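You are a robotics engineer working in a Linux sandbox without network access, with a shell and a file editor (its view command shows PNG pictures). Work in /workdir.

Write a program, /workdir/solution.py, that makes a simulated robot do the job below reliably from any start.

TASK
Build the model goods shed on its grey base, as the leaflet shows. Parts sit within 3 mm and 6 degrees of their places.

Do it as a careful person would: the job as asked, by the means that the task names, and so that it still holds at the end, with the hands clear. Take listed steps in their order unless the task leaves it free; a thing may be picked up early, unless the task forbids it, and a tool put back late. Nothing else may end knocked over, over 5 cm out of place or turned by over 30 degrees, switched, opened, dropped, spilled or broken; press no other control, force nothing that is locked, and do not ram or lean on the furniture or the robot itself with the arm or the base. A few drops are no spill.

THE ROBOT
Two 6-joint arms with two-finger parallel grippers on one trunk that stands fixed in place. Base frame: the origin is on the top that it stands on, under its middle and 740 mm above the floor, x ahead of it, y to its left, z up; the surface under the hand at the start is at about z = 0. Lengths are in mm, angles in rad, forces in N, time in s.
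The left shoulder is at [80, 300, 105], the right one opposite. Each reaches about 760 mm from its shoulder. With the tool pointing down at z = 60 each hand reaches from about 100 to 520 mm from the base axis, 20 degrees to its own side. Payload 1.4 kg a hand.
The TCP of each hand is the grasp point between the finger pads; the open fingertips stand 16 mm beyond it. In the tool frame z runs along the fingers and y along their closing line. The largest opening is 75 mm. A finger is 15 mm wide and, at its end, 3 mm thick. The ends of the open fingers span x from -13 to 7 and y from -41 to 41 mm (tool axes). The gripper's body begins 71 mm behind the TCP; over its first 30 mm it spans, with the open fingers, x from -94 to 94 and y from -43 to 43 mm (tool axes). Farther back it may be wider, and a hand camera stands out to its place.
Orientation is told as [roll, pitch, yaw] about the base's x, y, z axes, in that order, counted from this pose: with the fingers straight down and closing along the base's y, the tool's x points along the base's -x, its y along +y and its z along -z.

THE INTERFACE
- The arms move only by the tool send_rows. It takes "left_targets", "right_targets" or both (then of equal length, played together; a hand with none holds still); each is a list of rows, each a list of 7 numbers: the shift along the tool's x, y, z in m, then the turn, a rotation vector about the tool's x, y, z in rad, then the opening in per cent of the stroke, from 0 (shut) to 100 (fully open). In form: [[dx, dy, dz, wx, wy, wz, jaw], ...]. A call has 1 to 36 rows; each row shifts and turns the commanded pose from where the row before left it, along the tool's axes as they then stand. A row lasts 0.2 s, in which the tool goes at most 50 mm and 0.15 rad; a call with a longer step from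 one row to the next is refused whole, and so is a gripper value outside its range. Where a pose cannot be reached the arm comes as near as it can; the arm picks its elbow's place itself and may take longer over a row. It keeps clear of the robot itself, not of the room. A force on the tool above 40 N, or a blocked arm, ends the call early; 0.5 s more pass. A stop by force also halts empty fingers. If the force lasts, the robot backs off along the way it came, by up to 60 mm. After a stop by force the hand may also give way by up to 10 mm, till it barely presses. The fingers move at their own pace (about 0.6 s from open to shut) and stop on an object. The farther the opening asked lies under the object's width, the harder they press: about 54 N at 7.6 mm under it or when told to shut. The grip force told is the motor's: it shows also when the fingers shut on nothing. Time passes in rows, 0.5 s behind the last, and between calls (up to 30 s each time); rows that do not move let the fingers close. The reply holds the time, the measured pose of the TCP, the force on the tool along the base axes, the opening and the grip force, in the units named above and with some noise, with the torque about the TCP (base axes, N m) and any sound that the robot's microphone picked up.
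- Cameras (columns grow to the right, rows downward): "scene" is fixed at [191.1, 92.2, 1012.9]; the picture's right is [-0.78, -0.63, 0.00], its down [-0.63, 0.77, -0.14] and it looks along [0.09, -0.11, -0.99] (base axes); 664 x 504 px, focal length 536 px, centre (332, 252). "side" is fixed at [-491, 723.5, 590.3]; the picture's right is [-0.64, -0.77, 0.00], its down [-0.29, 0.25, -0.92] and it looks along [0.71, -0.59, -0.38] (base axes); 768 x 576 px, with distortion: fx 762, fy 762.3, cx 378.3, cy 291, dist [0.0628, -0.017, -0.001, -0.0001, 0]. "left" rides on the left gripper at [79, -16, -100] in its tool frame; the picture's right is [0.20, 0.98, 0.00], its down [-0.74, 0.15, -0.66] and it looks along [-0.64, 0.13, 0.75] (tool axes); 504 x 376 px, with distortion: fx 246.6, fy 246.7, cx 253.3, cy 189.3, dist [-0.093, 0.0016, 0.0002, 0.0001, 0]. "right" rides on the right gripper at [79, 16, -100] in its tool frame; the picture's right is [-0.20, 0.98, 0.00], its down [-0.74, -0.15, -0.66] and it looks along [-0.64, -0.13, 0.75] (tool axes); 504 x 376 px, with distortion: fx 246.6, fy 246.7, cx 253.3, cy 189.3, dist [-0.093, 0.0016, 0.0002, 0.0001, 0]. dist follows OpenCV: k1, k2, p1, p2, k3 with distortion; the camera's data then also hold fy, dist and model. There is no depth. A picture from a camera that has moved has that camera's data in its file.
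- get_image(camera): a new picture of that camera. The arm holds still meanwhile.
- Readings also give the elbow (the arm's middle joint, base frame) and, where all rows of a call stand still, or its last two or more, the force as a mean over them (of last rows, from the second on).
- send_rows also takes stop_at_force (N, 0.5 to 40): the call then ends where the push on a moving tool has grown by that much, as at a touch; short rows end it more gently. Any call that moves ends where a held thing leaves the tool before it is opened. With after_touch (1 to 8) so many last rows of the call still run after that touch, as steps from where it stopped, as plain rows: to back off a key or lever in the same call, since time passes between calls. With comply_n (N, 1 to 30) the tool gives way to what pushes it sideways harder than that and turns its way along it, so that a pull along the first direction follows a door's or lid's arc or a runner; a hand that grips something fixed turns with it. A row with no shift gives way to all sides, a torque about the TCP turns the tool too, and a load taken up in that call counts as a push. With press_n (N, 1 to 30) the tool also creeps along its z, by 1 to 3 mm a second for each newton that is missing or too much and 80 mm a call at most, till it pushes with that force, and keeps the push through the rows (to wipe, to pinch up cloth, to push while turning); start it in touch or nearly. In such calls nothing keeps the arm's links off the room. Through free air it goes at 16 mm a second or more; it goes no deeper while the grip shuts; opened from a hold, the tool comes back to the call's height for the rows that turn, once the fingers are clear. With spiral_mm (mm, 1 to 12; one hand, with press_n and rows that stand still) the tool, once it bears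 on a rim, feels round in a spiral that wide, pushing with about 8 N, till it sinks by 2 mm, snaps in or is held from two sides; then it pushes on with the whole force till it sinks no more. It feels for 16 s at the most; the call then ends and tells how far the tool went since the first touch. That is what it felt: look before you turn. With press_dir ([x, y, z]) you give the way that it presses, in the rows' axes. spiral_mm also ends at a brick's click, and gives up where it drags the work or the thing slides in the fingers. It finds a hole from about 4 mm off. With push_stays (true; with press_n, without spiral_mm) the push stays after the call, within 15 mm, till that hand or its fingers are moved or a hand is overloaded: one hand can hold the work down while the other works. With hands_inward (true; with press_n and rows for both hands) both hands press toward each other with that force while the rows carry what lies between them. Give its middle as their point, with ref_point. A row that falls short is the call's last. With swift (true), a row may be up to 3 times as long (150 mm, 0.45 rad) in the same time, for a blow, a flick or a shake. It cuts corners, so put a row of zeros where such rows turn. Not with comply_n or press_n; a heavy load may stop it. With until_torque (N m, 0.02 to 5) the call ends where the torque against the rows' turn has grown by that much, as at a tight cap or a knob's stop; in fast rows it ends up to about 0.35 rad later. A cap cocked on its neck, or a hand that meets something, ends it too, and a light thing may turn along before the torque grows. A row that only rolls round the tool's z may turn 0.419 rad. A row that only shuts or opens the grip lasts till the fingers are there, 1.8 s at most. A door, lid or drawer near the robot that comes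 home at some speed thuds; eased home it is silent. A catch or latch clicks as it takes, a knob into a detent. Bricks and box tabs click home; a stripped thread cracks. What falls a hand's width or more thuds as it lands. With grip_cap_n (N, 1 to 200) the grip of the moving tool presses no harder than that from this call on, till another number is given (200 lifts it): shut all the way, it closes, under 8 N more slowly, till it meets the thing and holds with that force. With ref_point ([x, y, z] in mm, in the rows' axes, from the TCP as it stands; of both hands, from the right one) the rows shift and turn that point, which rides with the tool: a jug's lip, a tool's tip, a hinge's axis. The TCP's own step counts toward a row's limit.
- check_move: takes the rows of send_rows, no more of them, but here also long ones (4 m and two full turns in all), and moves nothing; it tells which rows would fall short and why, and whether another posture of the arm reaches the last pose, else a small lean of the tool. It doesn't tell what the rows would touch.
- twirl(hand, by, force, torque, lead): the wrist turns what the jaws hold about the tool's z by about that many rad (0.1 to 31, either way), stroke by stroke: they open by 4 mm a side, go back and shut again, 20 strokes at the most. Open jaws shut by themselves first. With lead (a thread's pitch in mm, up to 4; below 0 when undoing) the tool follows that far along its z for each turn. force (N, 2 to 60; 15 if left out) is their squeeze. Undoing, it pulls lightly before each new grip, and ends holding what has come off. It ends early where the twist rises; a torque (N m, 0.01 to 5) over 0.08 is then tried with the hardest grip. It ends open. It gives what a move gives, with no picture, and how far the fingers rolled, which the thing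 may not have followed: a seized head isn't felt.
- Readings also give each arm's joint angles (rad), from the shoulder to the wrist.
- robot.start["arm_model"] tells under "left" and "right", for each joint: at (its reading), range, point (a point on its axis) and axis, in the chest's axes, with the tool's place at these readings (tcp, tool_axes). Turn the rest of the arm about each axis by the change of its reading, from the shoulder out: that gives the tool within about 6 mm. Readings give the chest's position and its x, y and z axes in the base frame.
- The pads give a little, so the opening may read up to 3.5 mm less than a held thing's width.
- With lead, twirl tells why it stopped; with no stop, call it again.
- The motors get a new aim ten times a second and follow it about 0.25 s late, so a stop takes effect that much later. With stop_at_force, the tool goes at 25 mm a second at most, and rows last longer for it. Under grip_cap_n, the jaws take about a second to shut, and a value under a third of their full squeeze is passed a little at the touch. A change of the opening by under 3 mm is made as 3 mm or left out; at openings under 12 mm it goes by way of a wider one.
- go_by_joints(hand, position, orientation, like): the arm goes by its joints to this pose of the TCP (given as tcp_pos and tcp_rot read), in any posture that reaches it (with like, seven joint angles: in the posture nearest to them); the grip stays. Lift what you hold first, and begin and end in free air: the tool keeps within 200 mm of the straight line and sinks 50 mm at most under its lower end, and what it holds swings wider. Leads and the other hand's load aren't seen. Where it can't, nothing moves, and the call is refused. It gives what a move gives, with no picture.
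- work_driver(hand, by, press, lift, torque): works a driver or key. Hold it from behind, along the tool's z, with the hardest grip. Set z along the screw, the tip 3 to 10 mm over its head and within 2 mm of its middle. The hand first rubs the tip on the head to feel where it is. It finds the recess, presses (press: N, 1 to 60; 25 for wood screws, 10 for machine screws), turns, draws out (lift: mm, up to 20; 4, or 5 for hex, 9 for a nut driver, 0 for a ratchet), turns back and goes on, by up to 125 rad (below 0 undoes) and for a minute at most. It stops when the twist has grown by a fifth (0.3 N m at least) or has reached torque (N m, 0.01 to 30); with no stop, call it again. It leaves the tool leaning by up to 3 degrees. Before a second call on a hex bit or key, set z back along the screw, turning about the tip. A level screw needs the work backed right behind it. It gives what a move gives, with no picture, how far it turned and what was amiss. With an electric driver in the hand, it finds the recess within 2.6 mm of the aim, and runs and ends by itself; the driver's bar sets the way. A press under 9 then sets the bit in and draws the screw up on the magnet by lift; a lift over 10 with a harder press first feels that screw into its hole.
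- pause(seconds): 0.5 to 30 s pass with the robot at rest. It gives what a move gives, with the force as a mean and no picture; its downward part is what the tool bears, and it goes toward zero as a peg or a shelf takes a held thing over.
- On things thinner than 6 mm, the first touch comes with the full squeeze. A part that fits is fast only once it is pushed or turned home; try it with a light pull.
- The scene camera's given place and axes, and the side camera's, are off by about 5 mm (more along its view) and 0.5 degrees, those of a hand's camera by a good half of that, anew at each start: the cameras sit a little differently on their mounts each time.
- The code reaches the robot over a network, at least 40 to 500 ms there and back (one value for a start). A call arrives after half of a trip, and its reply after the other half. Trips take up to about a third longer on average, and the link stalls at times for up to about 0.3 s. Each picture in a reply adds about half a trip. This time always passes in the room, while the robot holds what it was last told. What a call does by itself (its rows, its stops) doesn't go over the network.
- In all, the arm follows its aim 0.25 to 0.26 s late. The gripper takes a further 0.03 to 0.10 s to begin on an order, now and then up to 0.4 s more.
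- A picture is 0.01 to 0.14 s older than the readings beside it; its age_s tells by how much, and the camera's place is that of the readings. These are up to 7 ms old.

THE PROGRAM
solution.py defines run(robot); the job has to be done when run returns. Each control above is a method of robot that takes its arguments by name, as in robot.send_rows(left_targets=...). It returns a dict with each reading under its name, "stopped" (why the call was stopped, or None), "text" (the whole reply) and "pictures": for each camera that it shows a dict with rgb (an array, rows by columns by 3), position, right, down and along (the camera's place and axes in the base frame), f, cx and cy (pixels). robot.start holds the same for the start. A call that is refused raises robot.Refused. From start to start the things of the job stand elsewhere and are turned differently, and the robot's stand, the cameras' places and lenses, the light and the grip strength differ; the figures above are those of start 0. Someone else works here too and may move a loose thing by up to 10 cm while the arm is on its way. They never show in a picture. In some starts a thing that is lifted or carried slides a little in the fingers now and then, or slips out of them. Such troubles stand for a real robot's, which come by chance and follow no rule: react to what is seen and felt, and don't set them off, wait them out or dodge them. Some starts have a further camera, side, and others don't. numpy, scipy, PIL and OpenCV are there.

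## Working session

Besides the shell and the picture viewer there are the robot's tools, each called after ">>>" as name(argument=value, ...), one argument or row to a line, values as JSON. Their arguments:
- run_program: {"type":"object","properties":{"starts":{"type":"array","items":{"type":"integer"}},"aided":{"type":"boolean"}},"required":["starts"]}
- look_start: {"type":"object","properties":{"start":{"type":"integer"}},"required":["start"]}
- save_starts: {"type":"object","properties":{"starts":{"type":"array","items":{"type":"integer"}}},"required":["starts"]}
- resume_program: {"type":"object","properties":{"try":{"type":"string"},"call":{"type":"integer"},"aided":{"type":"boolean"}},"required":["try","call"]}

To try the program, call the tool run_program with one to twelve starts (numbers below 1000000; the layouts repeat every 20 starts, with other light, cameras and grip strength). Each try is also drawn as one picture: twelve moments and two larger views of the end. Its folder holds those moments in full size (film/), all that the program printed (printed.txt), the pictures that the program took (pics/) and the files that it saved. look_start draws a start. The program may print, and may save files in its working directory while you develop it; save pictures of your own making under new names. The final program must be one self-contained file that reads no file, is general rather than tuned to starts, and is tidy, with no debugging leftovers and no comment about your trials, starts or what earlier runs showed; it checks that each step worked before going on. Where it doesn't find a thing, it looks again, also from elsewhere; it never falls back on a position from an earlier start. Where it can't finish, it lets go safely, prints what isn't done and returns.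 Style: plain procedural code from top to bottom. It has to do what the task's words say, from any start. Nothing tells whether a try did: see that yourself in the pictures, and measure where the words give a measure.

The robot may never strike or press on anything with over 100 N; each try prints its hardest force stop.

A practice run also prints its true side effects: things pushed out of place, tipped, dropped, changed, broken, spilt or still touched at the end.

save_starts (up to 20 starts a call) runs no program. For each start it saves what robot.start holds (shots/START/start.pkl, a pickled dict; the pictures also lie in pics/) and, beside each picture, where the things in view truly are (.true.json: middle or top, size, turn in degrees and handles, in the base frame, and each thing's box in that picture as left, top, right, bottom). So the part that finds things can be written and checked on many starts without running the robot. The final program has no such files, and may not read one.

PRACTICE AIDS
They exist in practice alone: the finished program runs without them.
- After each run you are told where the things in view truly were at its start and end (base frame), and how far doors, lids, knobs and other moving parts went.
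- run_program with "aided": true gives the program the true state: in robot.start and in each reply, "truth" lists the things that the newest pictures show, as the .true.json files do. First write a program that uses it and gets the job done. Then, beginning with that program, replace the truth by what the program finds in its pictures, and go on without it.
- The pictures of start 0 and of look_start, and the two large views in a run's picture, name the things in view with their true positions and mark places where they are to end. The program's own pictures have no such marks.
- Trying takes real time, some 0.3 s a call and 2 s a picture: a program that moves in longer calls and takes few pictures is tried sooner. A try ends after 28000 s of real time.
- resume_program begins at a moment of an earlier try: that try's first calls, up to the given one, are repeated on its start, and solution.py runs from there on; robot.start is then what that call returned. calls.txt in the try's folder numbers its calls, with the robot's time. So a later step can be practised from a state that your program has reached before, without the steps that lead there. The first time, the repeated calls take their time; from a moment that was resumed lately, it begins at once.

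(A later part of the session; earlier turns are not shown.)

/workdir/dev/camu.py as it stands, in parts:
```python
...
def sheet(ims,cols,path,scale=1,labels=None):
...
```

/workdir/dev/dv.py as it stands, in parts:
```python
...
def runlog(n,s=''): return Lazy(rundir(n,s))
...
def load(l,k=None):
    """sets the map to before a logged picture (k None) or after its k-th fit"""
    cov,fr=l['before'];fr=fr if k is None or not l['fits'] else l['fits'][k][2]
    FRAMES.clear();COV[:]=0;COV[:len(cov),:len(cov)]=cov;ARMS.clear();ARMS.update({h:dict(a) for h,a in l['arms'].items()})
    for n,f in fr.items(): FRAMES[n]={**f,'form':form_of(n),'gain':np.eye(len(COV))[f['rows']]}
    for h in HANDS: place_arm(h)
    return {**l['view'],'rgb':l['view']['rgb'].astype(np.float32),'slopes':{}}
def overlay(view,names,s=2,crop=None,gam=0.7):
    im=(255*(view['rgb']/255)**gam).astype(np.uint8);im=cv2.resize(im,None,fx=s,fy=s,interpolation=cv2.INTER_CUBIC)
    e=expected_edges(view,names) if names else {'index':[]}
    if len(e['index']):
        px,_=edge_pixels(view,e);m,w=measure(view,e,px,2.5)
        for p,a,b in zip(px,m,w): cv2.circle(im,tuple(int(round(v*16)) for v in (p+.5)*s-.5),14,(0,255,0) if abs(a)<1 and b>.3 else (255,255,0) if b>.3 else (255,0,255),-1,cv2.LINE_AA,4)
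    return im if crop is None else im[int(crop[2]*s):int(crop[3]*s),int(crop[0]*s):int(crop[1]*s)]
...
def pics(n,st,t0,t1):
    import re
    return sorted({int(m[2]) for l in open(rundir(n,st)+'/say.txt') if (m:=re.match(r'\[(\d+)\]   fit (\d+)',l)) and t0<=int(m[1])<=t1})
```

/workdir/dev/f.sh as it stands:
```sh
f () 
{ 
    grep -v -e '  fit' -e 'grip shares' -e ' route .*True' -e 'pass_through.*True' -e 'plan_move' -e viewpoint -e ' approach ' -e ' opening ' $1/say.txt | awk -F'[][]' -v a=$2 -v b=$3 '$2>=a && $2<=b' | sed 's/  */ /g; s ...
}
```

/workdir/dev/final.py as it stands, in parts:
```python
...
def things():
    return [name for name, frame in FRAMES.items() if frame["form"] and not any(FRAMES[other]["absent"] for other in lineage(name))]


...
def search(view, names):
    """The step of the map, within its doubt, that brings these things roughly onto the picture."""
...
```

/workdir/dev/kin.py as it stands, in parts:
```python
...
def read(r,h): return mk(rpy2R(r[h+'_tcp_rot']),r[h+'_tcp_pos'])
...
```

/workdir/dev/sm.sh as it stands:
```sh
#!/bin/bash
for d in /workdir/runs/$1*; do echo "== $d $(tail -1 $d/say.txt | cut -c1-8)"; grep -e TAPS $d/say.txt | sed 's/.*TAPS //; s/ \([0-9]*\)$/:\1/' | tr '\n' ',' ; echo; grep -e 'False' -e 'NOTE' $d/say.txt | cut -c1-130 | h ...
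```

```bash
cd /workdir/dev; ./sm.sh 031 22
```

```text
== /workdir/runs/031_start2013 [1273] t
post 1:2,post 2:1,post 3:1,post 4:1,post 5:1,post 6:1,partition:1,gable 1:1,gable 2:1,plain:1,window 1:1,door:1,window 2:1,window 2:1,beam:5,
[135] spot pot -> False 0.1s
[143] spot pot -> False 0.0s
[143] inspect pot -> False 19.0s
[305] locate pot -> False 181.0s
[616]   NOTE slid [0.52 0.51 0.54 0.5  0.51 0.46] [ 0.44  0.07  1.11  0.05 -2.4   0.13]
[629]   NOTE slid [0.5  0.7  0.75 0.74 0.73 0.69] [ 1.5  -0.01  2.86 -0.01 -4.17  0.06]
[891]   NOTE slid [0.41 0.44 0.44 0.44 0.45 0.28] [ 1.67  0.04  5.85 -0.02  2.22  0.05]
[1027] insert left window 2 base -> False 142.1s
[1028] NOTE aside window 2
[1097] NOTE recheck partition False [ 0.48 -0.43  0.33 -0.05  0.08  0.16]
[1218] spot beam -> False 0.1s
[1272] NOTE dropped roof [ 424.84 -201.74   54.43] stopped in row 8 (right hand): the held thing left the tool; the commanded pose
                   ~~~~~~^^^^^^
KeyError: None
== /workdir/runs/031_start2030 [1429] E
post 1:1,post 2:1,post 3:1,post 4:3,post 5:1,post 6:1,partition:1,partition:1,gable 1:1,gable 2:1,plain:1,window 1:1,door:1,window 2:1,beam:1,roof:1,roof:2,chimney:1,chimney:1,vent:1,barrel:2,pot:1,
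[679]   NOTE slid [0.7  0.73 0.8  0.57 0.39] [-0.58  0.01 -0.32 -0.01 -1.78  0.11]
[1025]   NOTE slid [0.58 0.6  0.61 0.61 0.61 0.61] [-0.51 -0.09 -0.05 -0.    2.11  0.11]
[1360]   NOTE slid [0.58 0.18 0.66 0.56 0.28] [ 2.71  0.    7.6   0.    0.21 -0.  ]
[1370] spot pot -> False 0.1s
[1401] NOTE recheck roof True [ 0.52  0.05 -0.2  -0.05 -0.05 -0.11]
The shed is built.
== /workdir/runs/031_start2045 [1980] E
post 1:2,post 2:1,post 3:1,post 4:1,post 5:4,post 6:1,partition:1,gable 1:1,gable 2:1,plain:1,plain:1,plain:3,window 1:1,door:1,window 2:1,window 2:1,beam:1,beam:2,roof:2,chimney:1,vent:1,barrel:1,pot:2,
[336]   NOTE slid [0.64 0.67 0.57 0.52] [-0.41  0.03  2.88 -0.08  2.76  0.02]
[347]   NOTE slid [0.65 0.68 0.5  0.45] [ 0.11 -0.   -0.97  0.03 -2.96  0.01]
[700]   NOTE slid [0.74 0.86 0.81 0.8  0.45 0.4 ] [-1.91  0.06 -2.66  0.1  -1.23  0.14]
[823] insert right plain base -> False 131.0s
[824] NOTE aside plain
[918] NOTE recheck gable 1 False [ 0.24 -0.4   0.3  -0.3   0.27  0.14]
[1067]   NOTE slid [0.4  0.52 0.54 0.49 0.46] [ 1.67  0.01  3.85 -0.06  0.21 -0.01]
[1219] insert right window 2 base -> False 160.7s
[1221] NOTE aside window 2
[1369] NOTE unseen or blocked beam 2 29.83345582429908
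[1369] insert left beam base -> False 46.3s
[1374] NOTE aside beam
[1387]   NOTE slid [0.06 0.3  0.27 0.18 0.08 0.05] [  1.78  -0.09   4.86  -0.14 -12.2   -0.33]
[1399] spot beam -> False 0.1s
[1507] NOTE recheck partition False [0.6  0.37 0.43 0.06 0.03 0.11]
[1684]   NOTE slid [0.28 0.59 0.59 0.57 0.57 0.56] [ 1.24 -0.01  5.36  0.08 -3.81 -0.04]
[1961] NOTE recheck roof True [-1.36  0.85 -0.13  0.07 -0.02 -0.09]
The shed is built.
== /workdir/runs/031_start2046 [1902] E
post 1:1,post 2:1,post 3:1,post 4:1,post 5:2,post 6:1,partition:1,gable 1:1,gable 2:1,plain:1,window 1:1,door:1,window 2:1,window 2:1,beam:1,beam:2,roof:2,chimney:1,vent:1,barrel:1,pot:1,pot:1,
[248]   NOTE slid [0.7  0.74 0.51 0.47] [-0.47  0.02  1.46 -0.03  3.56  0.02]
[340]   NOTE slid [0.77 0.83 0.58 0.53] [-0.56  0.05  1.49 -0.05  3.87  0.02]
[345]   NOTE slid [0.73 0.84 0.38] [ 0.18  0.01 -1.28  0.06 -3.75 -0.02]
[351]   NOTE slid [0.67 0.78 0.79 0.79 0.74] [-0.39  0.01  3.67 -0.03  2.16 -0.03]
[493]   NOTE slid [0.37 0.66 0.64 0.68 0.66 0.62] [ 0.53  0.01  3.4   0.01 -4.75  0.09]
[764]   NOTE slid [0.48 0.48 0.47 0.36 0.23] [ 0.9   0.03  1.86 -0.09 -1.13  0.17]
[899] insert left window 2 base -> False 141.0s
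[901] NOTE aside window 2
[981] NOTE recheck post 6 False [ 0.01  0.26  0.28  0.04 -0.06  0.07]
[986] NOTE recheck gable 2 False [-0.42 -0.19  0.34 -0.07  0.03 -0.17]
[1030] take left beam -> False 23.1s
[1061] take left beam -> False 20.5s
[1499] spot barrel -> False 0.0s
[1567]   NOTE slid [ 0.   -0.22 -0.22 -0.22  0.31 -0.22] [ 3.01  0.    8.21 -0.   -0.75 -0.  ]
[1694] spot pot -> False 0.1s
[1707] spot pot -> False 0.1s
[1720] spot pot -> False 0.1s
[1720] inspect pot -> False 26.1s
[1896] locate pot -> False 202.1s
[1896] build_step pot -> False 362.4s
Not done: pot
```

```bash
cd /workdir/runs; . ../dev/f.sh; f 031_start2046 745 980 | grep -v -e ' way ' | cut -c1-125
```

```text
[745] share door 0.8
[745] spot door -> True 0.1s
[745] seated? door True [0.98 0.56 0.33 0.44 0.01 0.15] [1.16 0.62 0.97 0.64 1.17 0.57]
[745] build_step door -> True 55.8s
[745] CHECKPOINT 12 clock 769.0
[745] seated? window 2 True [197.21 -58.62 -13.56 0.04 -0.09 -0.49] [0.16 0.23 0.13 0.12 0.09 0.19]
[745] STEP window 2 left 0.62 tilt 20 [ 2.74 -0. 60.52] 5.5 0.75 base [ 24. -40. 18.] 0
[755] grip [-0.2 -0. 1.39 0. 0.21 -0. ] [0.73 0.15 0.61 0.3 0.25 0.4 ]
[758] take left window 2 -> True 12.7s
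[759] carry window 2 [57. 16.] -0.7 48
[764] NOTE slid [0.48 0.48 0.47 0.36 0.23] [ 0.9 0.03 1.86 -0.09 -1.13 0.17]
[764] seen True [-1.95 -1.36 93.74 -0.73 7.28 -0.04] 97.5 [0.57 0.26 0.72] grip [ 0.71 0.03 3.24 -0.09 -0.91 0.18]
[768] seen True [ 0.47 0.69 68.14 0.44 5.51 0.09] 71.0 [0.49 0.23 0.65] grip [ 0.7 0.03 3.2 -0.08 -0.75 0.19]
[774] lowered, by readings [-7.16 -3.95 60.94 -1.02 2.47 0.13] 62.3 [0. 0.] 1
[776] seen True [-7.51 -3.56 60.85 -1.06 2.67 0.1 ] 62.3 [0.43 0.22 0.65] grip [ 0.63 0.03 3.25 -0.09 -0.8 0.21]
[783] seen True [ 1.19 2.28 66.34 0.34 5.55 0.16] 69.2 [0.58 0.22 0.7 ] grip [ 0.64 0.04 3.25 -0.08 -0.83 0.22]
[789] lowered, by readings [-5.59 -1.99 59.46 -0.79 2.31 0.01] 60.7 [2.5 1.43] 1
[790] seen True [-5.63 -1.72 60.72 -0.81 2.51 -0.03] 62.1 [0.45 0.2 0.65] grip [ 0.57 0.03 3.25 -0.05 -0.94 0.26]
[797] seen True [ 0.94 2.26 67.68 -0.15 5.72 0.16] 70.6 [0.57 0.21 0.7 ] grip [ 0.59 0.03 3.41 -0.05 -1.03 0.27]
[802] lowered, by readings [-4.36 -1.99 59.54 -0.79 2.31 -0.13] 60.8 [2.5 2.12] 1
[804] seen True [-4.72 -1.89 60.56 -0.79 2.64 -0.1 ] 62.0 [0.45 0.2 0.66] grip [ 0.5 0.03 3.3 -0.05 -1.15 0.27]
[810] seen True [ 2.04 3.08 68.57 -0.01 5.72 -0.04] 71.5 [0.57 0.21 0.69] grip [ 0.5 0.03 3.34 -0.06 -1.18 0.29]
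[816] lowered, by readings [-4.45 -1.37 59.45 -0.66 2.2 -0.09] 60.6 [2.5 2.5] 1
[817] seen True [-4.53 -1.52 60.5 -0.66 2.37 -0.06] 61.8 [0.48 0.2 0.65] grip [ 0.53 0.03 3.33 -0.05 -1.13 0.28]
[823] seen True [ 1.39 3.04 69. -0.07 5.89 0.08] 72.0 [0.5 0.2 0.69] grip [ 0.53 0.03 3.29 -0.03 -1.16 0.28]
[828] lowered, by readings [-5.04 -2.02 59.49 -0.79 2.3 -0.22] 60.7 [2.5 2.5] 1
[833] seen True [-4.81 -1.92 60.49 -0.79 2.28 -0.05] 61.7 [0.48 0.2 0.65] grip [ 0.51 0.03 3.3 -0.02 -1.18 0.28]
[839] seen True [ 1.06 2.09 69.19 0.07 5.99 -0.38] 72.3 [0.49 0.21 0.7 ] grip [ 0.49 0.03 3.43 -0.02 -1.32 0.27]
[845] lowered, by readings [-4.3 -0.87 59.3 -1.01 2.22 0.01] 60.5 [2.5 2.5] 1
[846] seen True [-4.53 -0.87 60.24 -1.01 2.53 -0. ] 61.6 [0.46 0.2 0.65] grip [ 0.5 0.03 3.44 0. -1.39 0.28]
[853] seen True [ 1.94 2.17 68.23 -0.15 5.85 0.18] 71.2 [0.55 0.21 0.69] grip [ 0.54 0.03 3.48 0.01 -1.53 0.27]
[858] lowered, by readings [-4.89 -1.14 59.51 -0.94 2.2 0.08] 60.7 [2.5 2.5] 1
[859] seen True [-4.82 -1.04 60.35 -0.91 2.38 0.01] 61.7 [0.54 0.2 0.66] grip [ 0.54 0.03 3.44 0.03 -1.59 0.28]
[865] seen True [ 0.59 2.65 69.38 -0.09 5.92 0.09] 72.4 [0.54 0.21 0.7 ] grip [ 0.45 0.03 3.45 0.04 -1.79 0.29]
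[870] lowered, by readings [-4.92 -1.63 59.18 -0.7 1.8 0.02] 60.2 [2.5 2.5] 1
[872] seen True [-5.15 -1.83 60.51 -0.7 2.12 -0.04] 61.6 [0.52 0.21 0.66] grip [ 0.46 0.04 3.48 0.07 -1.81 0.3 ]
[878] seen True [ 0.75 3.16 69.11 0.17 5.54 0.11] 72.0 [0.49 0.21 0.69] grip [ 0.52 0.03 3.46 0.08 -1.74 0.3 ]
[883] lowered, by readings [-4.88 -1.29 59.4 -1. 2. -0.08] 60.5 [2.5 2.5] 1
[884] seen True [-4.74 -1.3 60.32 -1.01 2.18 -0.01] 61.5 [0.49 0.21 0.67] grip [ 0.51 0.03 3.49 0.1 -1.78 0.31]
[890] seen True [ 1.54 2.18 69.77 -0.12 6.04 0.03] 72.9 [0.51 0.21 0.7 ] grip [ 0.42 0.04 3.53 0.12 -1.95 0.32]
[895] lowered, by readings [-4.66 -0.98 59.19 -0.95 1.95 -0.06] 60.3 [2.5 2.5] 1
[896] seen True [-4.56 -0.94 60.35 -0.93 2.12 -0.05] 61.5 [0.51 0.2 0.67] grip [ 0.45 0.04 3.54 0.13 -1.98 0.31]
[899] insert left window 2 base -> False 141.0s
[901] NOTE aside window 2
[902] carry window 2 [ 3. 30.] -1.0 50
[909] seen True [-0.89 -0. 41.56 -0.43 6.31 -0.2 ] 44.8 [0.62 0.24 0.75] grip [ 0.47 0.04 3.51 0.14 -1.96 0.31]
[913] seen True [-1.03 -0. 16.43 -0.09 6.01 0.08] 19.5 [0.57 0.24 0.7 ] grip [ 0.48 0.05 3.63 0.12 -1.96 0.32]
[917] lowered, by readings [-1.68 -0.96 -0.21 -0.37 0.28 0.27] -0.0 [0. 0.] 1
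[918] seen True [-1.54 -0.48 -0.76 -0.37 0.22 0.27] -0.6 [0.61 0.25 0.73] grip [ 0.54 0.05 3.66 0.1 -1.94 0.34]
[918] TAPS window 2 1
[918] insert left window 2 wall rack -> True 17.3s
[923] share window 2 0.62
[923] spot window 2 -> True 0.1s
[923] seated? window 2 True [287.14 32.16 -14.65 -0.41 0.18 -0.22] [0.92 0.55 0.81 0.32 0.48 0.3 ]
[923] STEP window 2 right 0.38 tilt 30 [ 0. 0. 53.] 5.5 0.95 base [ 24. -40. 18.] 0
[946] grip [ 1.64 0. 1.29 -0. 0.07 0. ] [0.8 0.15 0.76 0.3 0.39 0.4 ]
[946] rise cut 96 4 11 28.3
[948] take right window 2 -> True 24.4s
[949] carry window 2 [28. 16.] -0.6 44
[956] seen True [ 1.05 1.37 96.75 0.16 -6.6 -0.26] 100.1 [0.6 0.28 0.47] grip [ 0.93 0.02 1.44 0.04 -0.12 -0.11]
[960] seen True [ 0.96 1.54 68.73 0.36 -6.12 -0.19] 71.9 [0.52 0.22 0.43] grip [ 0.79 0.01 1.55 0.05 -0.25 -0.15]
[965] lowered, by readings [ 0.3 -0.28 48.88 -0.13 -0.06 0.11] 48.9 [0. 0.] -1
[967] seen True [-0.03 0.14 48.65 -0.32 0.01 0.18] 48.7 [0.56 0.21 0.43] grip [ 0.78 0.01 1.56 0.05 -0.26 -0.15]
[973] lowered, by readings [ 0.38 -0.48 -0.14 0.16 -0.31 -0.25] 0.0 [0. 0.] -1
[974] seen True [ 0.66 -0.44 0.29 0.15 -0.43 -0.38] 0.5 [0.53 0.2 0.42] grip [ 0.77 0.01 1.57 0.05 -0.26 -0.15]
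[974] TAPS window 2 1
[974] insert right window 2 base -> True 26.7s
```

```bash
cd /workdir/dev; cat > t36.py <<'E'
from dv import *
L=runlog(31,'2046');idx=pics(31,'2046',760,800);print(idx)
ims=[];lab=[]
for i in idx[:4]:
    v=load(L[i],-1);c=(130,380,20,260)
    ims+=[overlay(v,[],3,c)];lab+=[i]
for i in idx[1:3]:
    v=load(L[i],-1);ims+=[overlay(v,things(),3,c)];lab+=[i]
sheet(ims,3,'/workdir/v/a.png',1,lab)
E
OMP_NUM_THREADS=1 python t36.py
```

```text
[101, 102, 103, 104, 105, 106]
```

View /workdir/v/a.png

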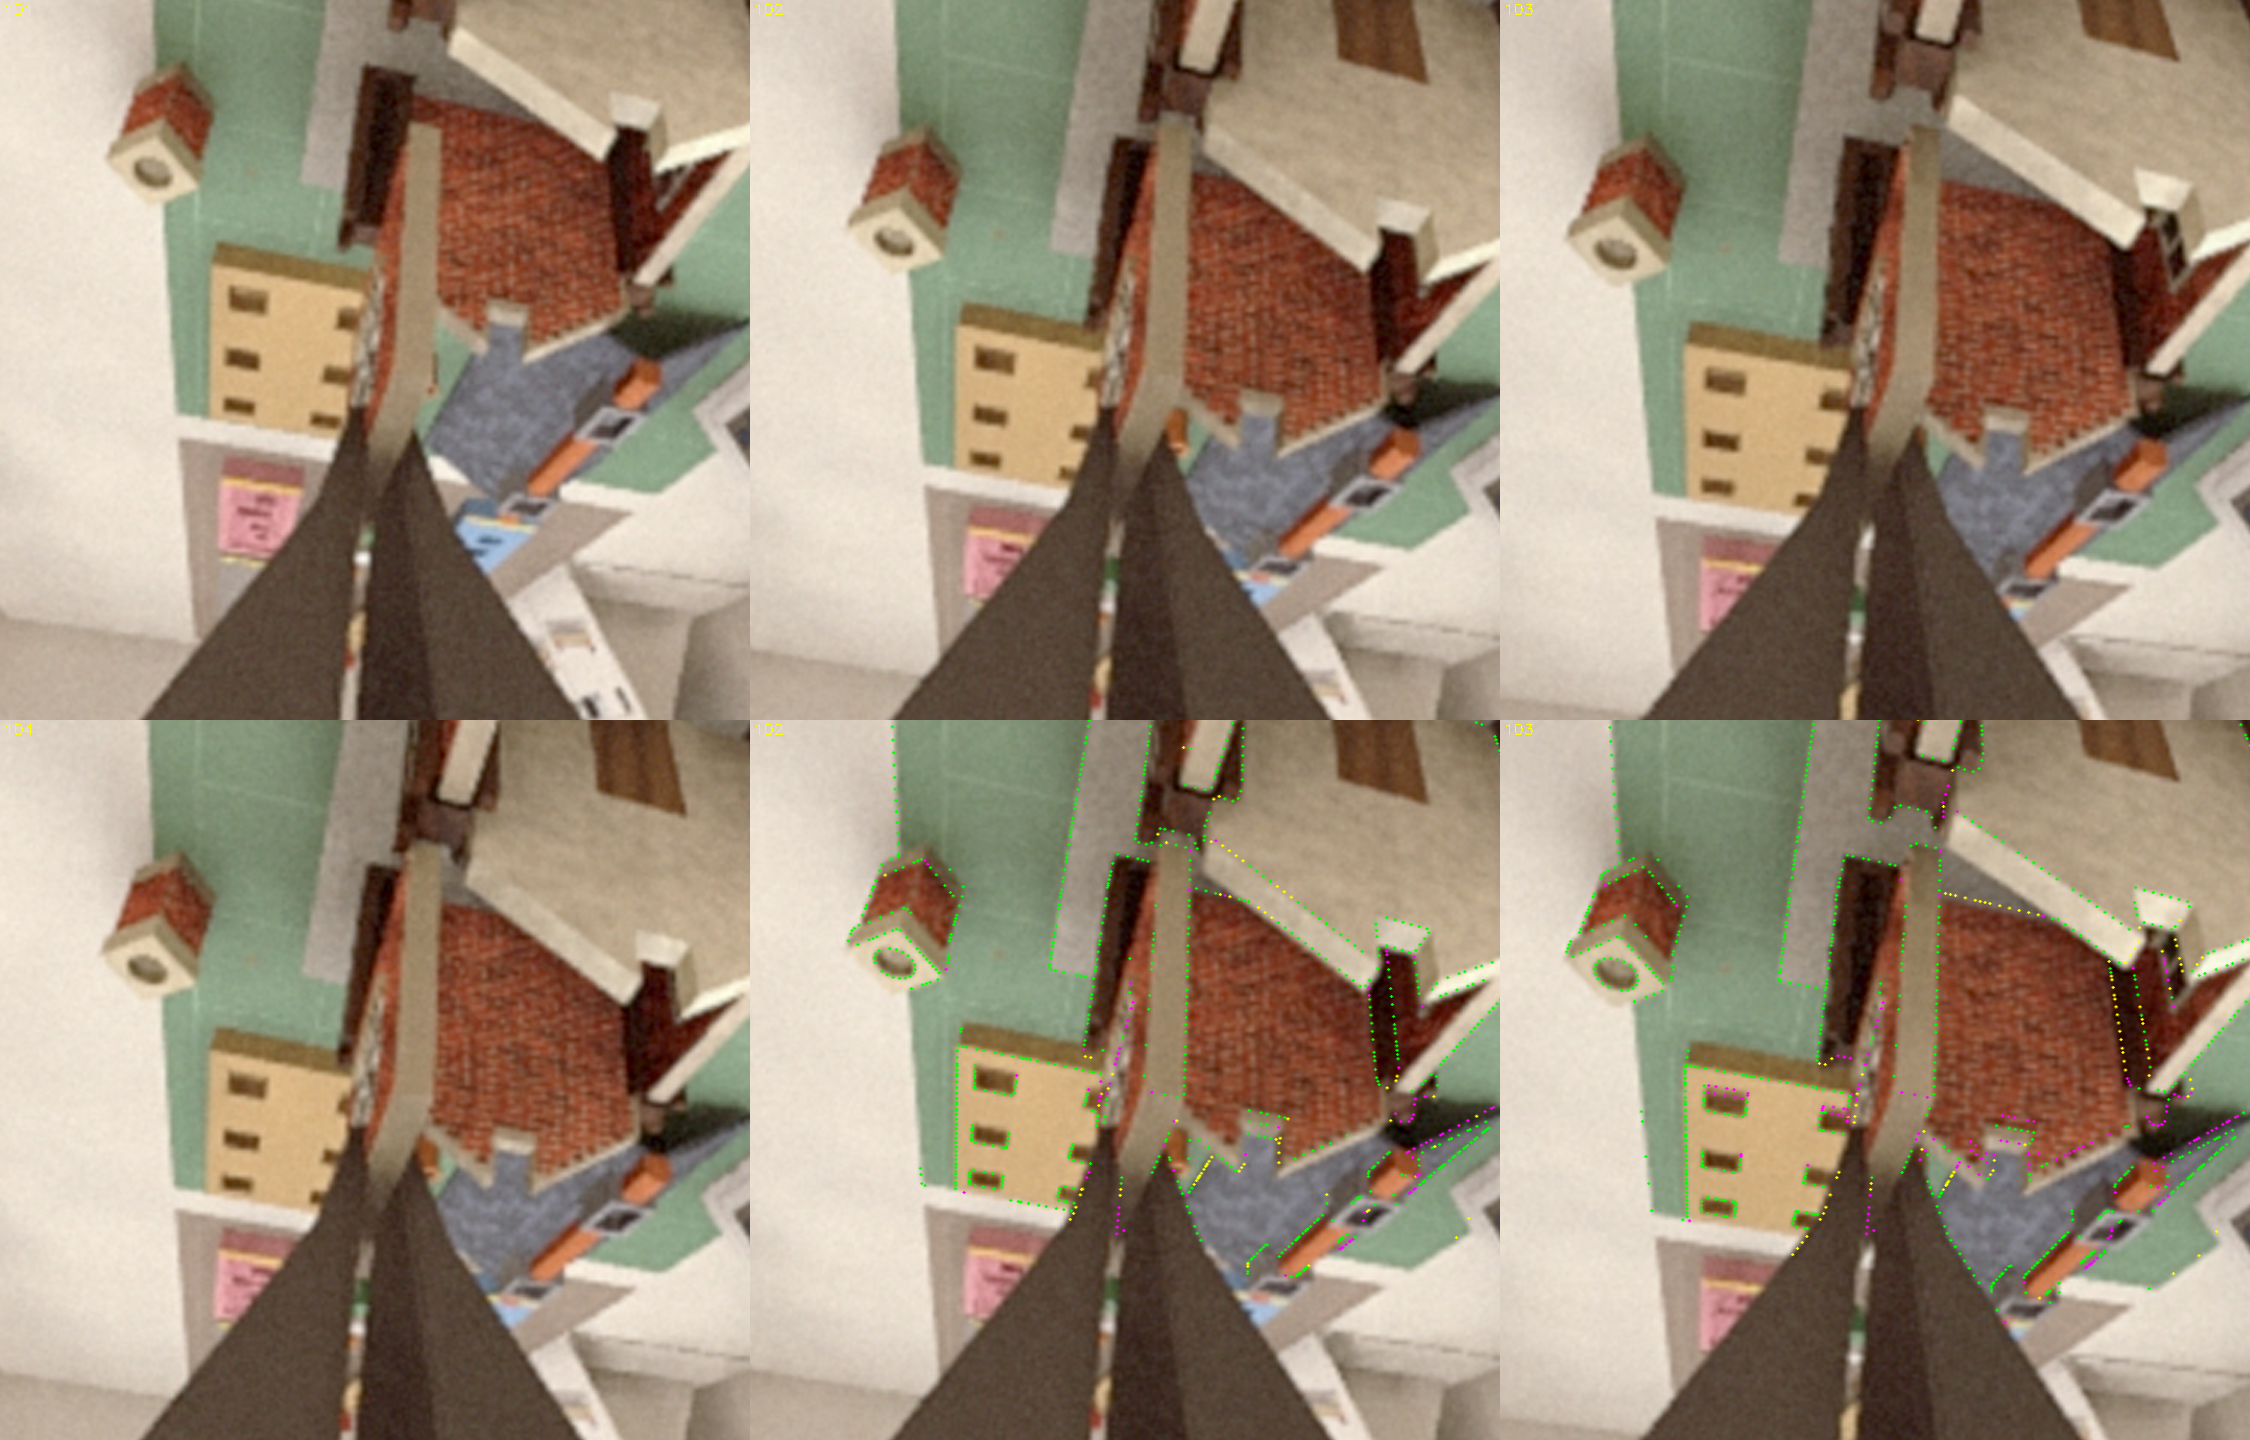

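```bash
cd /workdir/dev; cat > t37.py <<'E'
import sys,glob,re
def nums(s): return [float(x) for x in re.findall(r'-?\d+\.?\d*',s)]
for d in sorted(g for r in sys.argv[1:] for g in glob.glob(f'/workdir/runs/{r}*')):
    L=open(d+'/say.txt').read().splitlines();cur=None
    for i,l in enumerate(L):
        if m:=re.search(r'STEP (partition|gable \d|plain|window \d|door) (\w+) \S+ tilt (\S+) .* base',l): cur=m;n=0;sl=0
        elif 'STEP' in l: cur=None
        if not cur: continue
        if 'NOTE slid' in l: sl=1
        if ' seen ' in l: last=nums(l.split('seen')[1])
        if 'lowered' in l and n==0:
            n=1;v=nums(l.split('readings')[1]);s=v[-1]
            print(d[-4:],cur[1][:5].ljust(5),cur[2][0],cur[3].rjust(3),'side',int(s),'slid',sl,'hover x %5.1f y %5.1f z %.0f yaw %4.1f'%(last[0]*(s or 1),last[1],last[2],last[5]),'-> x %5.1f y %5.1f z %.0f lean %4.1f'%(v[0]*(s or 1),v[1],v[2],v[4]*(s or 1)),'FAIL' if v[2]>56 else '')
E
python t37.py 030 031
```

```text
2010 parti r  30 side -1 slid 0 hover x  -0.9 y  -0.5 z 70 yaw -0.1 -> x  -0.0 y  -0.6 z 47 lean  0.0 
2010 gable l  10 side 1 slid 0 hover x  -2.6 y  -1.2 z 69 yaw  0.3 -> x   1.4 y   1.3 z 47 lean  0.0 
2010 gable r  40 side -1 slid 0 hover x  -0.5 y  -0.4 z 71 yaw  0.3 -> x   0.8 y  -0.3 z 46 lean -0.3 
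2010 plain r  20 side -1 slid 0 hover x  -1.8 y   0.1 z 71 yaw  0.0 -> x   0.2 y  -0.9 z 48 lean  0.1 
2010 windo r  20 side -1 slid 0 hover x  -1.0 y  -0.4 z 72 yaw -0.3 -> x   0.3 y  -0.7 z 47 lean -0.0 
2010 door  l  10 side 1 slid 0 hover x  -0.2 y  -1.6 z 69 yaw  0.1 -> x   2.0 y  -0.8 z 47 lean  0.1 
2010 door  r  10 side -1 slid 0 hover x  -2.7 y  -0.1 z 70 yaw -0.1 -> x  -0.9 y  -0.8 z 47 lean  0.1 
2010 door  r  10 side -1 slid 0 hover x  -2.9 y   0.1 z 70 yaw  0.2 -> x   1.8 y  -0.3 z 48 lean -0.1 
2010 door  r  10 side -1 slid 0 hover x  -1.6 y  -1.0 z 70 yaw -0.1 -> x   0.3 y  -0.5 z 49 lean -0.1 
2010 windo r  20 side -1 slid 0 hover x  -1.2 y  -0.1 z 71 yaw -0.2 -> x   1.7 y   0.7 z 48 lean  0.1 
2025 parti l  10 side 1 slid 0 hover x   0.0 y  -1.6 z 68 yaw  0.1 -> x  -0.7 y  -0.2 z 47 lean  0.2 
2025 gable l  20 side 1 slid 0 hover x  -0.2 y   0.1 z 69 yaw  0.1 -> x   0.3 y   0.7 z 47 lean -0.0 
2025 gable l  10 side -1 slid 0 hover x  -2.4 y   0.5 z 69 yaw -0.2 -> x  -1.0 y   1.2 z 47 lean  0.1 
2025 plain r  30 side -1 slid 0 hover x   0.1 y  -0.5 z 71 yaw  0.0 -> x   0.4 y  -0.3 z 46 lean  0.1 
2025 plain r  21 side -1 slid 0 hover x  -2.2 y  -2.0 z 70 yaw -0.4 -> x  -2.5 y   0.5 z 48 lean  0.6 
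2025 plain r  11 side -1 slid 0 hover x  -1.6 y  -1.2 z 72 yaw -0.2 -> x  -1.8 y   0.4 z 48 lean  0.6 
2025 windo r  20 side -1 slid 0 hover x  -1.1 y   0.8 z 72 yaw  0.1 -> x   0.9 y   0.5 z 46 lean -0.1 
2025 door  r  10 side -1 slid 0 hover x  -1.3 y   0.3 z 71 yaw  0.0 -> x  -1.1 y  -0.3 z 49 lean  0.6 
2025 windo l  10 side 1 slid 0 hover x  -1.3 y  -0.6 z 69 yaw  0.1 -> x   0.9 y  -2.7 z 48 lean -0.1 
2013 parti l  10 side 1 slid 1 hover x  -0.8 y  -0.9 z 72 yaw  0.1 -> x  -0.7 y  -0.2 z 48 lean  0.1 
2013 gable l  10 side 1 slid 0 hover x  -0.0 y   0.2 z 68 yaw -0.1 -> x  -0.5 y  -0.6 z 48 lean  0.1 
2013 gable l  20 side -1 slid 0 hover x   0.0 y   1.1 z 68 yaw -0.1 -> x  -1.0 y   1.6 z 48 lean  0.2 
2013 plain l  20 side 1 slid 0 hover x  -0.8 y  -0.3 z 71 yaw -0.1 -> x   0.1 y   0.1 z 47 lean -0.1 
2013 windo l  20 side 1 slid 0 hover x  -0.6 y  -0.5 z 66 yaw  0.2 -> x   0.7 y  -0.2 z 49 lean -0.1 
2013 door  l  10 side 1 slid 0 hover x  -1.3 y  -1.3 z 68 yaw -0.1 -> x   0.3 y   1.6 z 48 lean  0.1 
2013 windo l  10 side 1 slid 1 hover x   0.0 y  -0.2 z 70 yaw  0.1 -> x  -2.1 y  -0.6 z 61 lean  1.6 FAIL
2013 windo l  30 side 1 slid 0 hover x   0.3 y   2.2 z 71 yaw -0.2 -> x   0.3 y   0.5 z 48 lean -0.0 
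2030 parti r   0 side 1 slid 0 hover x  -0.5 y  -0.7 z 69 yaw  0.4 -> x  -1.5 y   0.4 z 49 lean  0.3 
2030 gable l  10 side 1 slid 0 hover x   0.6 y  -0.7 z 68 yaw  0.0 -> x   0.5 y   0.7 z 48 lean  0.0 
2030 gable r  40 side -1 slid 0 hover x   0.6 y  -1.4 z 69 yaw  0.2 -> x   0.7 y  -0.8 z 47 lean -0.3 
2030 plain l  20 side 1 slid 1 hover x  -0.1 y  -0.2 z 69 yaw -0.0 -> x   0.7 y   0.2 z 48 lean -0.1 
2030 windo r  20 side -1 slid 0 hover x  -2.2 y   0.3 z 69 yaw  0.2 -> x  -1.0 y   0.2 z 48 lean  0.2 
2030 door  l  10 side 1 slid 0 hover x  -1.2 y   0.5 z 68 yaw -0.2 -> x   1.0 y  -0.4 z 48 lean  0.1 
2030 windo r  20 side -1 slid 0 hover x   0.3 y   0.5 z 68 yaw -0.0 -> x   1.0 y   0.6 z 47 lean -0.0 
2045 parti l  10 side 1 slid 0 hover x   0.3 y  -1.1 z 66 yaw -0.1 -> x   1.0 y   0.2 z 48 lean  0.1 
2045 gable l  20 side 1 slid 0 hover x  -0.1 y   0.9 z 67 yaw  0.1 -> x   1.8 y   0.6 z 48 lean -0.1 
2045 gable r  50 side -1 slid 0 hover x   1.1 y  -0.1 z 69 yaw -0.2 -> x  -1.6 y   1.4 z 51 lean  0.7 
2045 plain r  20 side -1 slid 1 hover x   0.9 y   0.7 z 70 yaw  0.1 -> x  -8.3 y   2.8 z 61 lean  2.9 FAIL
2045 plain r  11 side -1 slid 0 hover x  -1.2 y  -0.0 z 69 yaw -0.2 -> x  -5.7 y   2.2 z 60 lean  2.2 FAIL
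2045 windo r  20 side -1 slid 0 hover x  -1.3 y  -0.1 z 70 yaw  0.0 -> x   0.8 y   0.4 z 49 lean -0.1 
2045 door  l  20 side 1 slid 0 hover x  -0.7 y  -1.9 z 69 yaw  0.3 -> x   0.7 y  -0.5 z 48 lean -0.1 
2045 windo r  20 side -1 slid 1 hover x   0.4 y   0.4 z 68 yaw -0.0 -> x  -8.0 y   3.8 z 60 lean  2.2 FAIL
2045 windo r  20 side -1 slid 0 hover x  -0.7 y  -1.5 z 69 yaw -0.1 -> x  -0.0 y   1.0 z 50 lean -0.1 
2046 parti l  20 side 1 slid 0 hover x   0.0 y  -2.1 z 67 yaw -0.1 -> x   1.0 y  -0.7 z 48 lean -0.1 
2046 gable l  10 side -1 slid 1 hover x  -0.7 y  -1.3 z 70 yaw -0.4 -> x  -1.0 y  -0.3 z 48 lean -0.0 
2046 gable l -20 side 1 slid 0 hover x   1.3 y   0.1 z 68 yaw -0.3 -> x   0.2 y   0.4 z 48 lean  0.0 
2046 plain l  20 side 1 slid 0 hover x   0.7 y  -0.5 z 68 yaw  0.0 -> x  -1.0 y  -0.1 z 49 lean  0.4 
2046 windo r  20 side -1 slid 0 hover x  -0.4 y   0.8 z 70 yaw  0.2 -> x  -1.6 y   0.5 z 51 lean  0.6 
2046 door  l  10 side 1 slid 0 hover x  -2.1 y   0.2 z 69 yaw -0.0 -> x  -0.1 y  -0.9 z 49 lean  0.1 
2046 windo l  20 side 1 slid 1 hover x   0.5 y   0.7 z 68 yaw  0.1 -> x  -7.2 y  -4.0 z 61 lean  2.5 FAIL
2046 windo r  30 side -1 slid 0 hover x  -1.0 y   1.5 z 69 yaw -0.2 -> x  -0.3 y  -0.3 z 49 lean  0.1 
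```

```bash
cd /workdir/runs; . ../dev/f.sh; f 031_start2045 685 725 | grep -v -e ' way ' | cut -c1-125; echo; f 031_start2045 845 920 | grep -v -e ' way ' | cut -c1-125; echo;  f 031_start2013 875 935 | grep -v -e ' way ' | cut -c1-125
```

```text
[690] grip [ 1.32 0.01 -1.35 0. 0.18 0. ] [0.86 0.15 0.78 0.3 0.38 0.4 ]
[690] rise cut 100 4 12 33.0
[692] take right plain -> True 24.4s
[693] carry plain [35. 18.] -0.4 34
[700] NOTE slid [0.74 0.86 0.81 0.8 0.45 0.4 ] [-1.91 0.06 -2.66 0.1 -1.23 0.14]
[700] seen True [ 1.91 1.74 99.4 0.59 -7.33 0.15] 103.2 [0.57 0.22 0.73] grip [-0.62 0.07 -3.99 0.1 -1.05 0.14]
[704] seen True [-0.86 0.66 70.07 0.05 -5.89 0.13] 73.1 [0.46 0.17 0.66] grip [-0.68 0.08 -3.82 0.15 -0.9 0.14]
[710] lowered, by readings [ 8.32 2.8 60.75 0.61 -2.89 0.08] 62.3 [0. 0.] -1
[712] seen True [ 8.26 2.66 61.48 0.44 -2.95 0.09] 63.0 [0.47 0.17 0.64] grip [-0.76 0.1 -3.72 0.17 -0.85 0.1 ]
[720] seen True [-2.48 1.34 68.51 0.53 -5.66 0.45] 71.4 [0.46 0.16 0.67] grip [-0.83 0.1 -3.65 0.21 -0.9 0.1 ]
[725] lowered, by readings [ 5.68 2.68 59.54 1.01 -2.9 -0.14] 61.1 [-2.5 -1.06] -1

[847] share plain 1.0
[847] spot plain -> True 0.1s
[847] seated? plain True [199.15 -29.53 -17.7 -0.57 -0.34 -57.97] [0.65 0.3 1.33 0.25 0.39 0.18]
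[847] STEP plain right 0.25 tilt 11 [-9.39 0. 51.88] 5.5 0.92 base [-44. 40. 18.] 0
[856] grip [ 0.79 0. 1.34 -0. -0.08 0. ] [0.72 0.15 1.22 0.3 0.38 0.4 ]
[860] take right plain -> True 13.0s
[861] carry plain [ 7. 18.] -0.7 43
[870] seen True [ 2.52 -0.63 94.56 0.05 -6.19 -0.2 ] 97.7 [0.55 0.26 0.84] grip [ 0.56 0.02 1.18 -0.04 -0.12 0.08]
[874] seen True [ 1.23 -0.01 69.41 -0.01 -5.89 -0.23] 72.4 [0.47 0.24 0.79] grip [ 0.5 0.02 1.1 -0.02 -0.16 0.08]
[879] lowered, by readings [ 5.68 2.23 59.54 0.5 -2.2 0.13] 60.7 [0. 0.] -1
[880] seen True [ 5.65 2.18 61.06 0.52 -2.26 0.04] 62.2 [0.47 0.23 0.77] grip [ 0.51 0.02 1.07 -0.02 -0.19 0.1 ]
[887] seen True [-0.84 -0.93 67.78 0.06 -5.59 0.05] 70.7 [0.48 0.23 0.79] grip [ 0.5 0.02 1.03 -0.01 -0.22 0.1 ]
[892] lowered, by readings [ 1.25 -0.12 60.86 0.48 -1.71 -0.07] 61.8 [-2.26 -0.87] -1
[893] seen True [-1.07 -0.86 62.06 0.46 -1.91 -0.44] 63.1 [0.54 0.24 0.78] grip [ 0.53 0.02 1.01 -0.01 -0.25 0.12]
[900] seen True [ 1.49 0.49 69.33 -0.07 -5.63 0.13] 72.2 [0.48 0.24 0.8 ] grip [ 0.51 0.02 1.04 -0.01 -0.25 0.13]
[905] lowered, by readings [-1.37 0.13 50.41 0.03 -0.23 -0.01] 50.5 [-1.83 -0.28] -1
[906] seen True [-0.61 0.25 51.27 -0.01 -0.19 0.29] 51.4 [0.51 0.23 0.77] grip [ 0.51 0.02 0.95 -0.01 -0.22 0.13]
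[912] lowered, by readings [ 0.1 0.51 -0.1 0.25 -0.5 0.08] 0.2 [-1.83 -0.28] -1
[913] seen True [ 0.21 0.26 0.32 0.19 -0.64 -0.03] 0.7 [0.5 0.23 0.77] grip [ 0.51 0.02 0.95 -0.01 -0.22 0.13]
[913] TAPS plain 3
[913] insert right plain base -> True 53.0s
[918] share plain 0.97
[918] spot plain -> True 0.1s
[918] seated? plain True [ 0.21 0.2 -0.53 -0.11 -0.66 -0.51] [1.31 0.64 1.15 0.43 1.27 1.01]
[918] build_step plain -> True 304.0s
[918] NOTE recheck gable 1 False [ 0.24 -0.4 0.3 -0.3 0.27 0.14]

[881] grip [ 0.83 0. 0.26 -0. 0.38 0. ] [0.61 0.15 0.45 0.3 0.24 0.4 ]
[885] take left window 2 -> True 12.5s
[886] carry window 2 [71. 16.] -0.7 41
[891] NOTE slid [0.41 0.44 0.44 0.44 0.45 0.28] [ 1.67 0.04 5.85 -0.02 2.22 0.05]
[892] seen True [-1.35 0.66 88.87 -0.24 4.09 -0.42] 91.0 [0.66 0.27 0.8 ] grip [ 2.53 0.04 6.1 -0.02 2.6 0.06]
[895] seen True [ 0.01 -0.24 69.56 -0.12 5.57 0.12] 72.4 [0.52 0.24 0.68] grip [ 2.46 0.04 5.91 -0.01 2.91 0.05]
[901] lowered, by readings [-2.08 -0.6 61. -0.65 1.65 0.21] 61.9 [0. 0.] 1
[902] seen True [-2.28 -0.47 61.87 -0.72 1.69 0.38] 62.8 [0.53 0.24 0.66] grip [ 2.41 0.04 5.87 -0. 2.99 0.06]
[908] seen True [ 0.49 -1.11 69.32 -0.04 5.54 -0.11] 72.2 [0.5 0.23 0.69] grip [2.38 0.04 5.88 0.02 3.1 0.05]
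[914] lowered, by readings [-2.09 -0.86 61.18 -0.8 1.88 -0.1 ] 62.2 [0.91 0.19] 1
[915] seen True [-1.96 -0.92 62. -0.83 2.02 0.02] 63.1 [0.52 0.23 0.69] grip [2.37 0.04 5.93 0.02 3.11 0.05]
[921] seen True [ 0.71 0.49 68.77 -0.17 5.64 -0.18] 71.7 [0.47 0.22 0.69] grip [2.38 0.05 5.91 0.01 3.13 0.06]
[926] lowered, by readings [-1.19 0.33 61.05 -0.72 1.86 0.17] 62.1 [1.95 0.81] 1
[928] seen True [-1.11 0.45 62.13 -0.67 1.95 0.21] 63.2 [0.5 0.22 0.69] grip [2.37 0.05 5.96 0.02 3.15 0.06]
[934] seen True [ 1.59 1.41 67.91 0.23 5.97 -0.09] 71.0 [0.56 0.22 0.7 ] grip [2.34 0.05 5.93 0.03 3.15 0.05]
```

```bash
cd /workdir/dev; cat > t36.py <<'E'
from dv import *
ims=[];lab=[]
for st,t0,t1,nm in (('2045',695,712,'plain'),('2045',1060,1080,'window 2'),('2013',885,905,'window 2')):
  L=runlog(31,st);idx=[i for i in pics(31,st,t0,t1) if any(a['held'] for a in L[i]['arms'].values())];print(idx)
  c=(185,325,20,230)
  v=load(L[idx[0]],None);ims+=[overlay(v,[nm],3,c)];lab+=[(st,idx[0],'pre')]
  v=load(L[idx[0]],-1);ims+=[overlay(v,[nm],3,c)];lab+=[(st,idx[0])]
  for i in idx[1:3]:
    v=load(L[i],-1);ims+=[overlay(v,[],3,c)];lab+=[i]
  v=load(L[idx[1]],-1);ims+=[overlay(v,things(),3,c)];lab+=[idx[1]]
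sheet(ims,5,'/workdir/v/a.png',1,lab)
E
OMP_NUM_THREADS=1 python t36.py
```

```text
[95, 96, 97]
[151, 152, 153]
[113, 114, 115]
```

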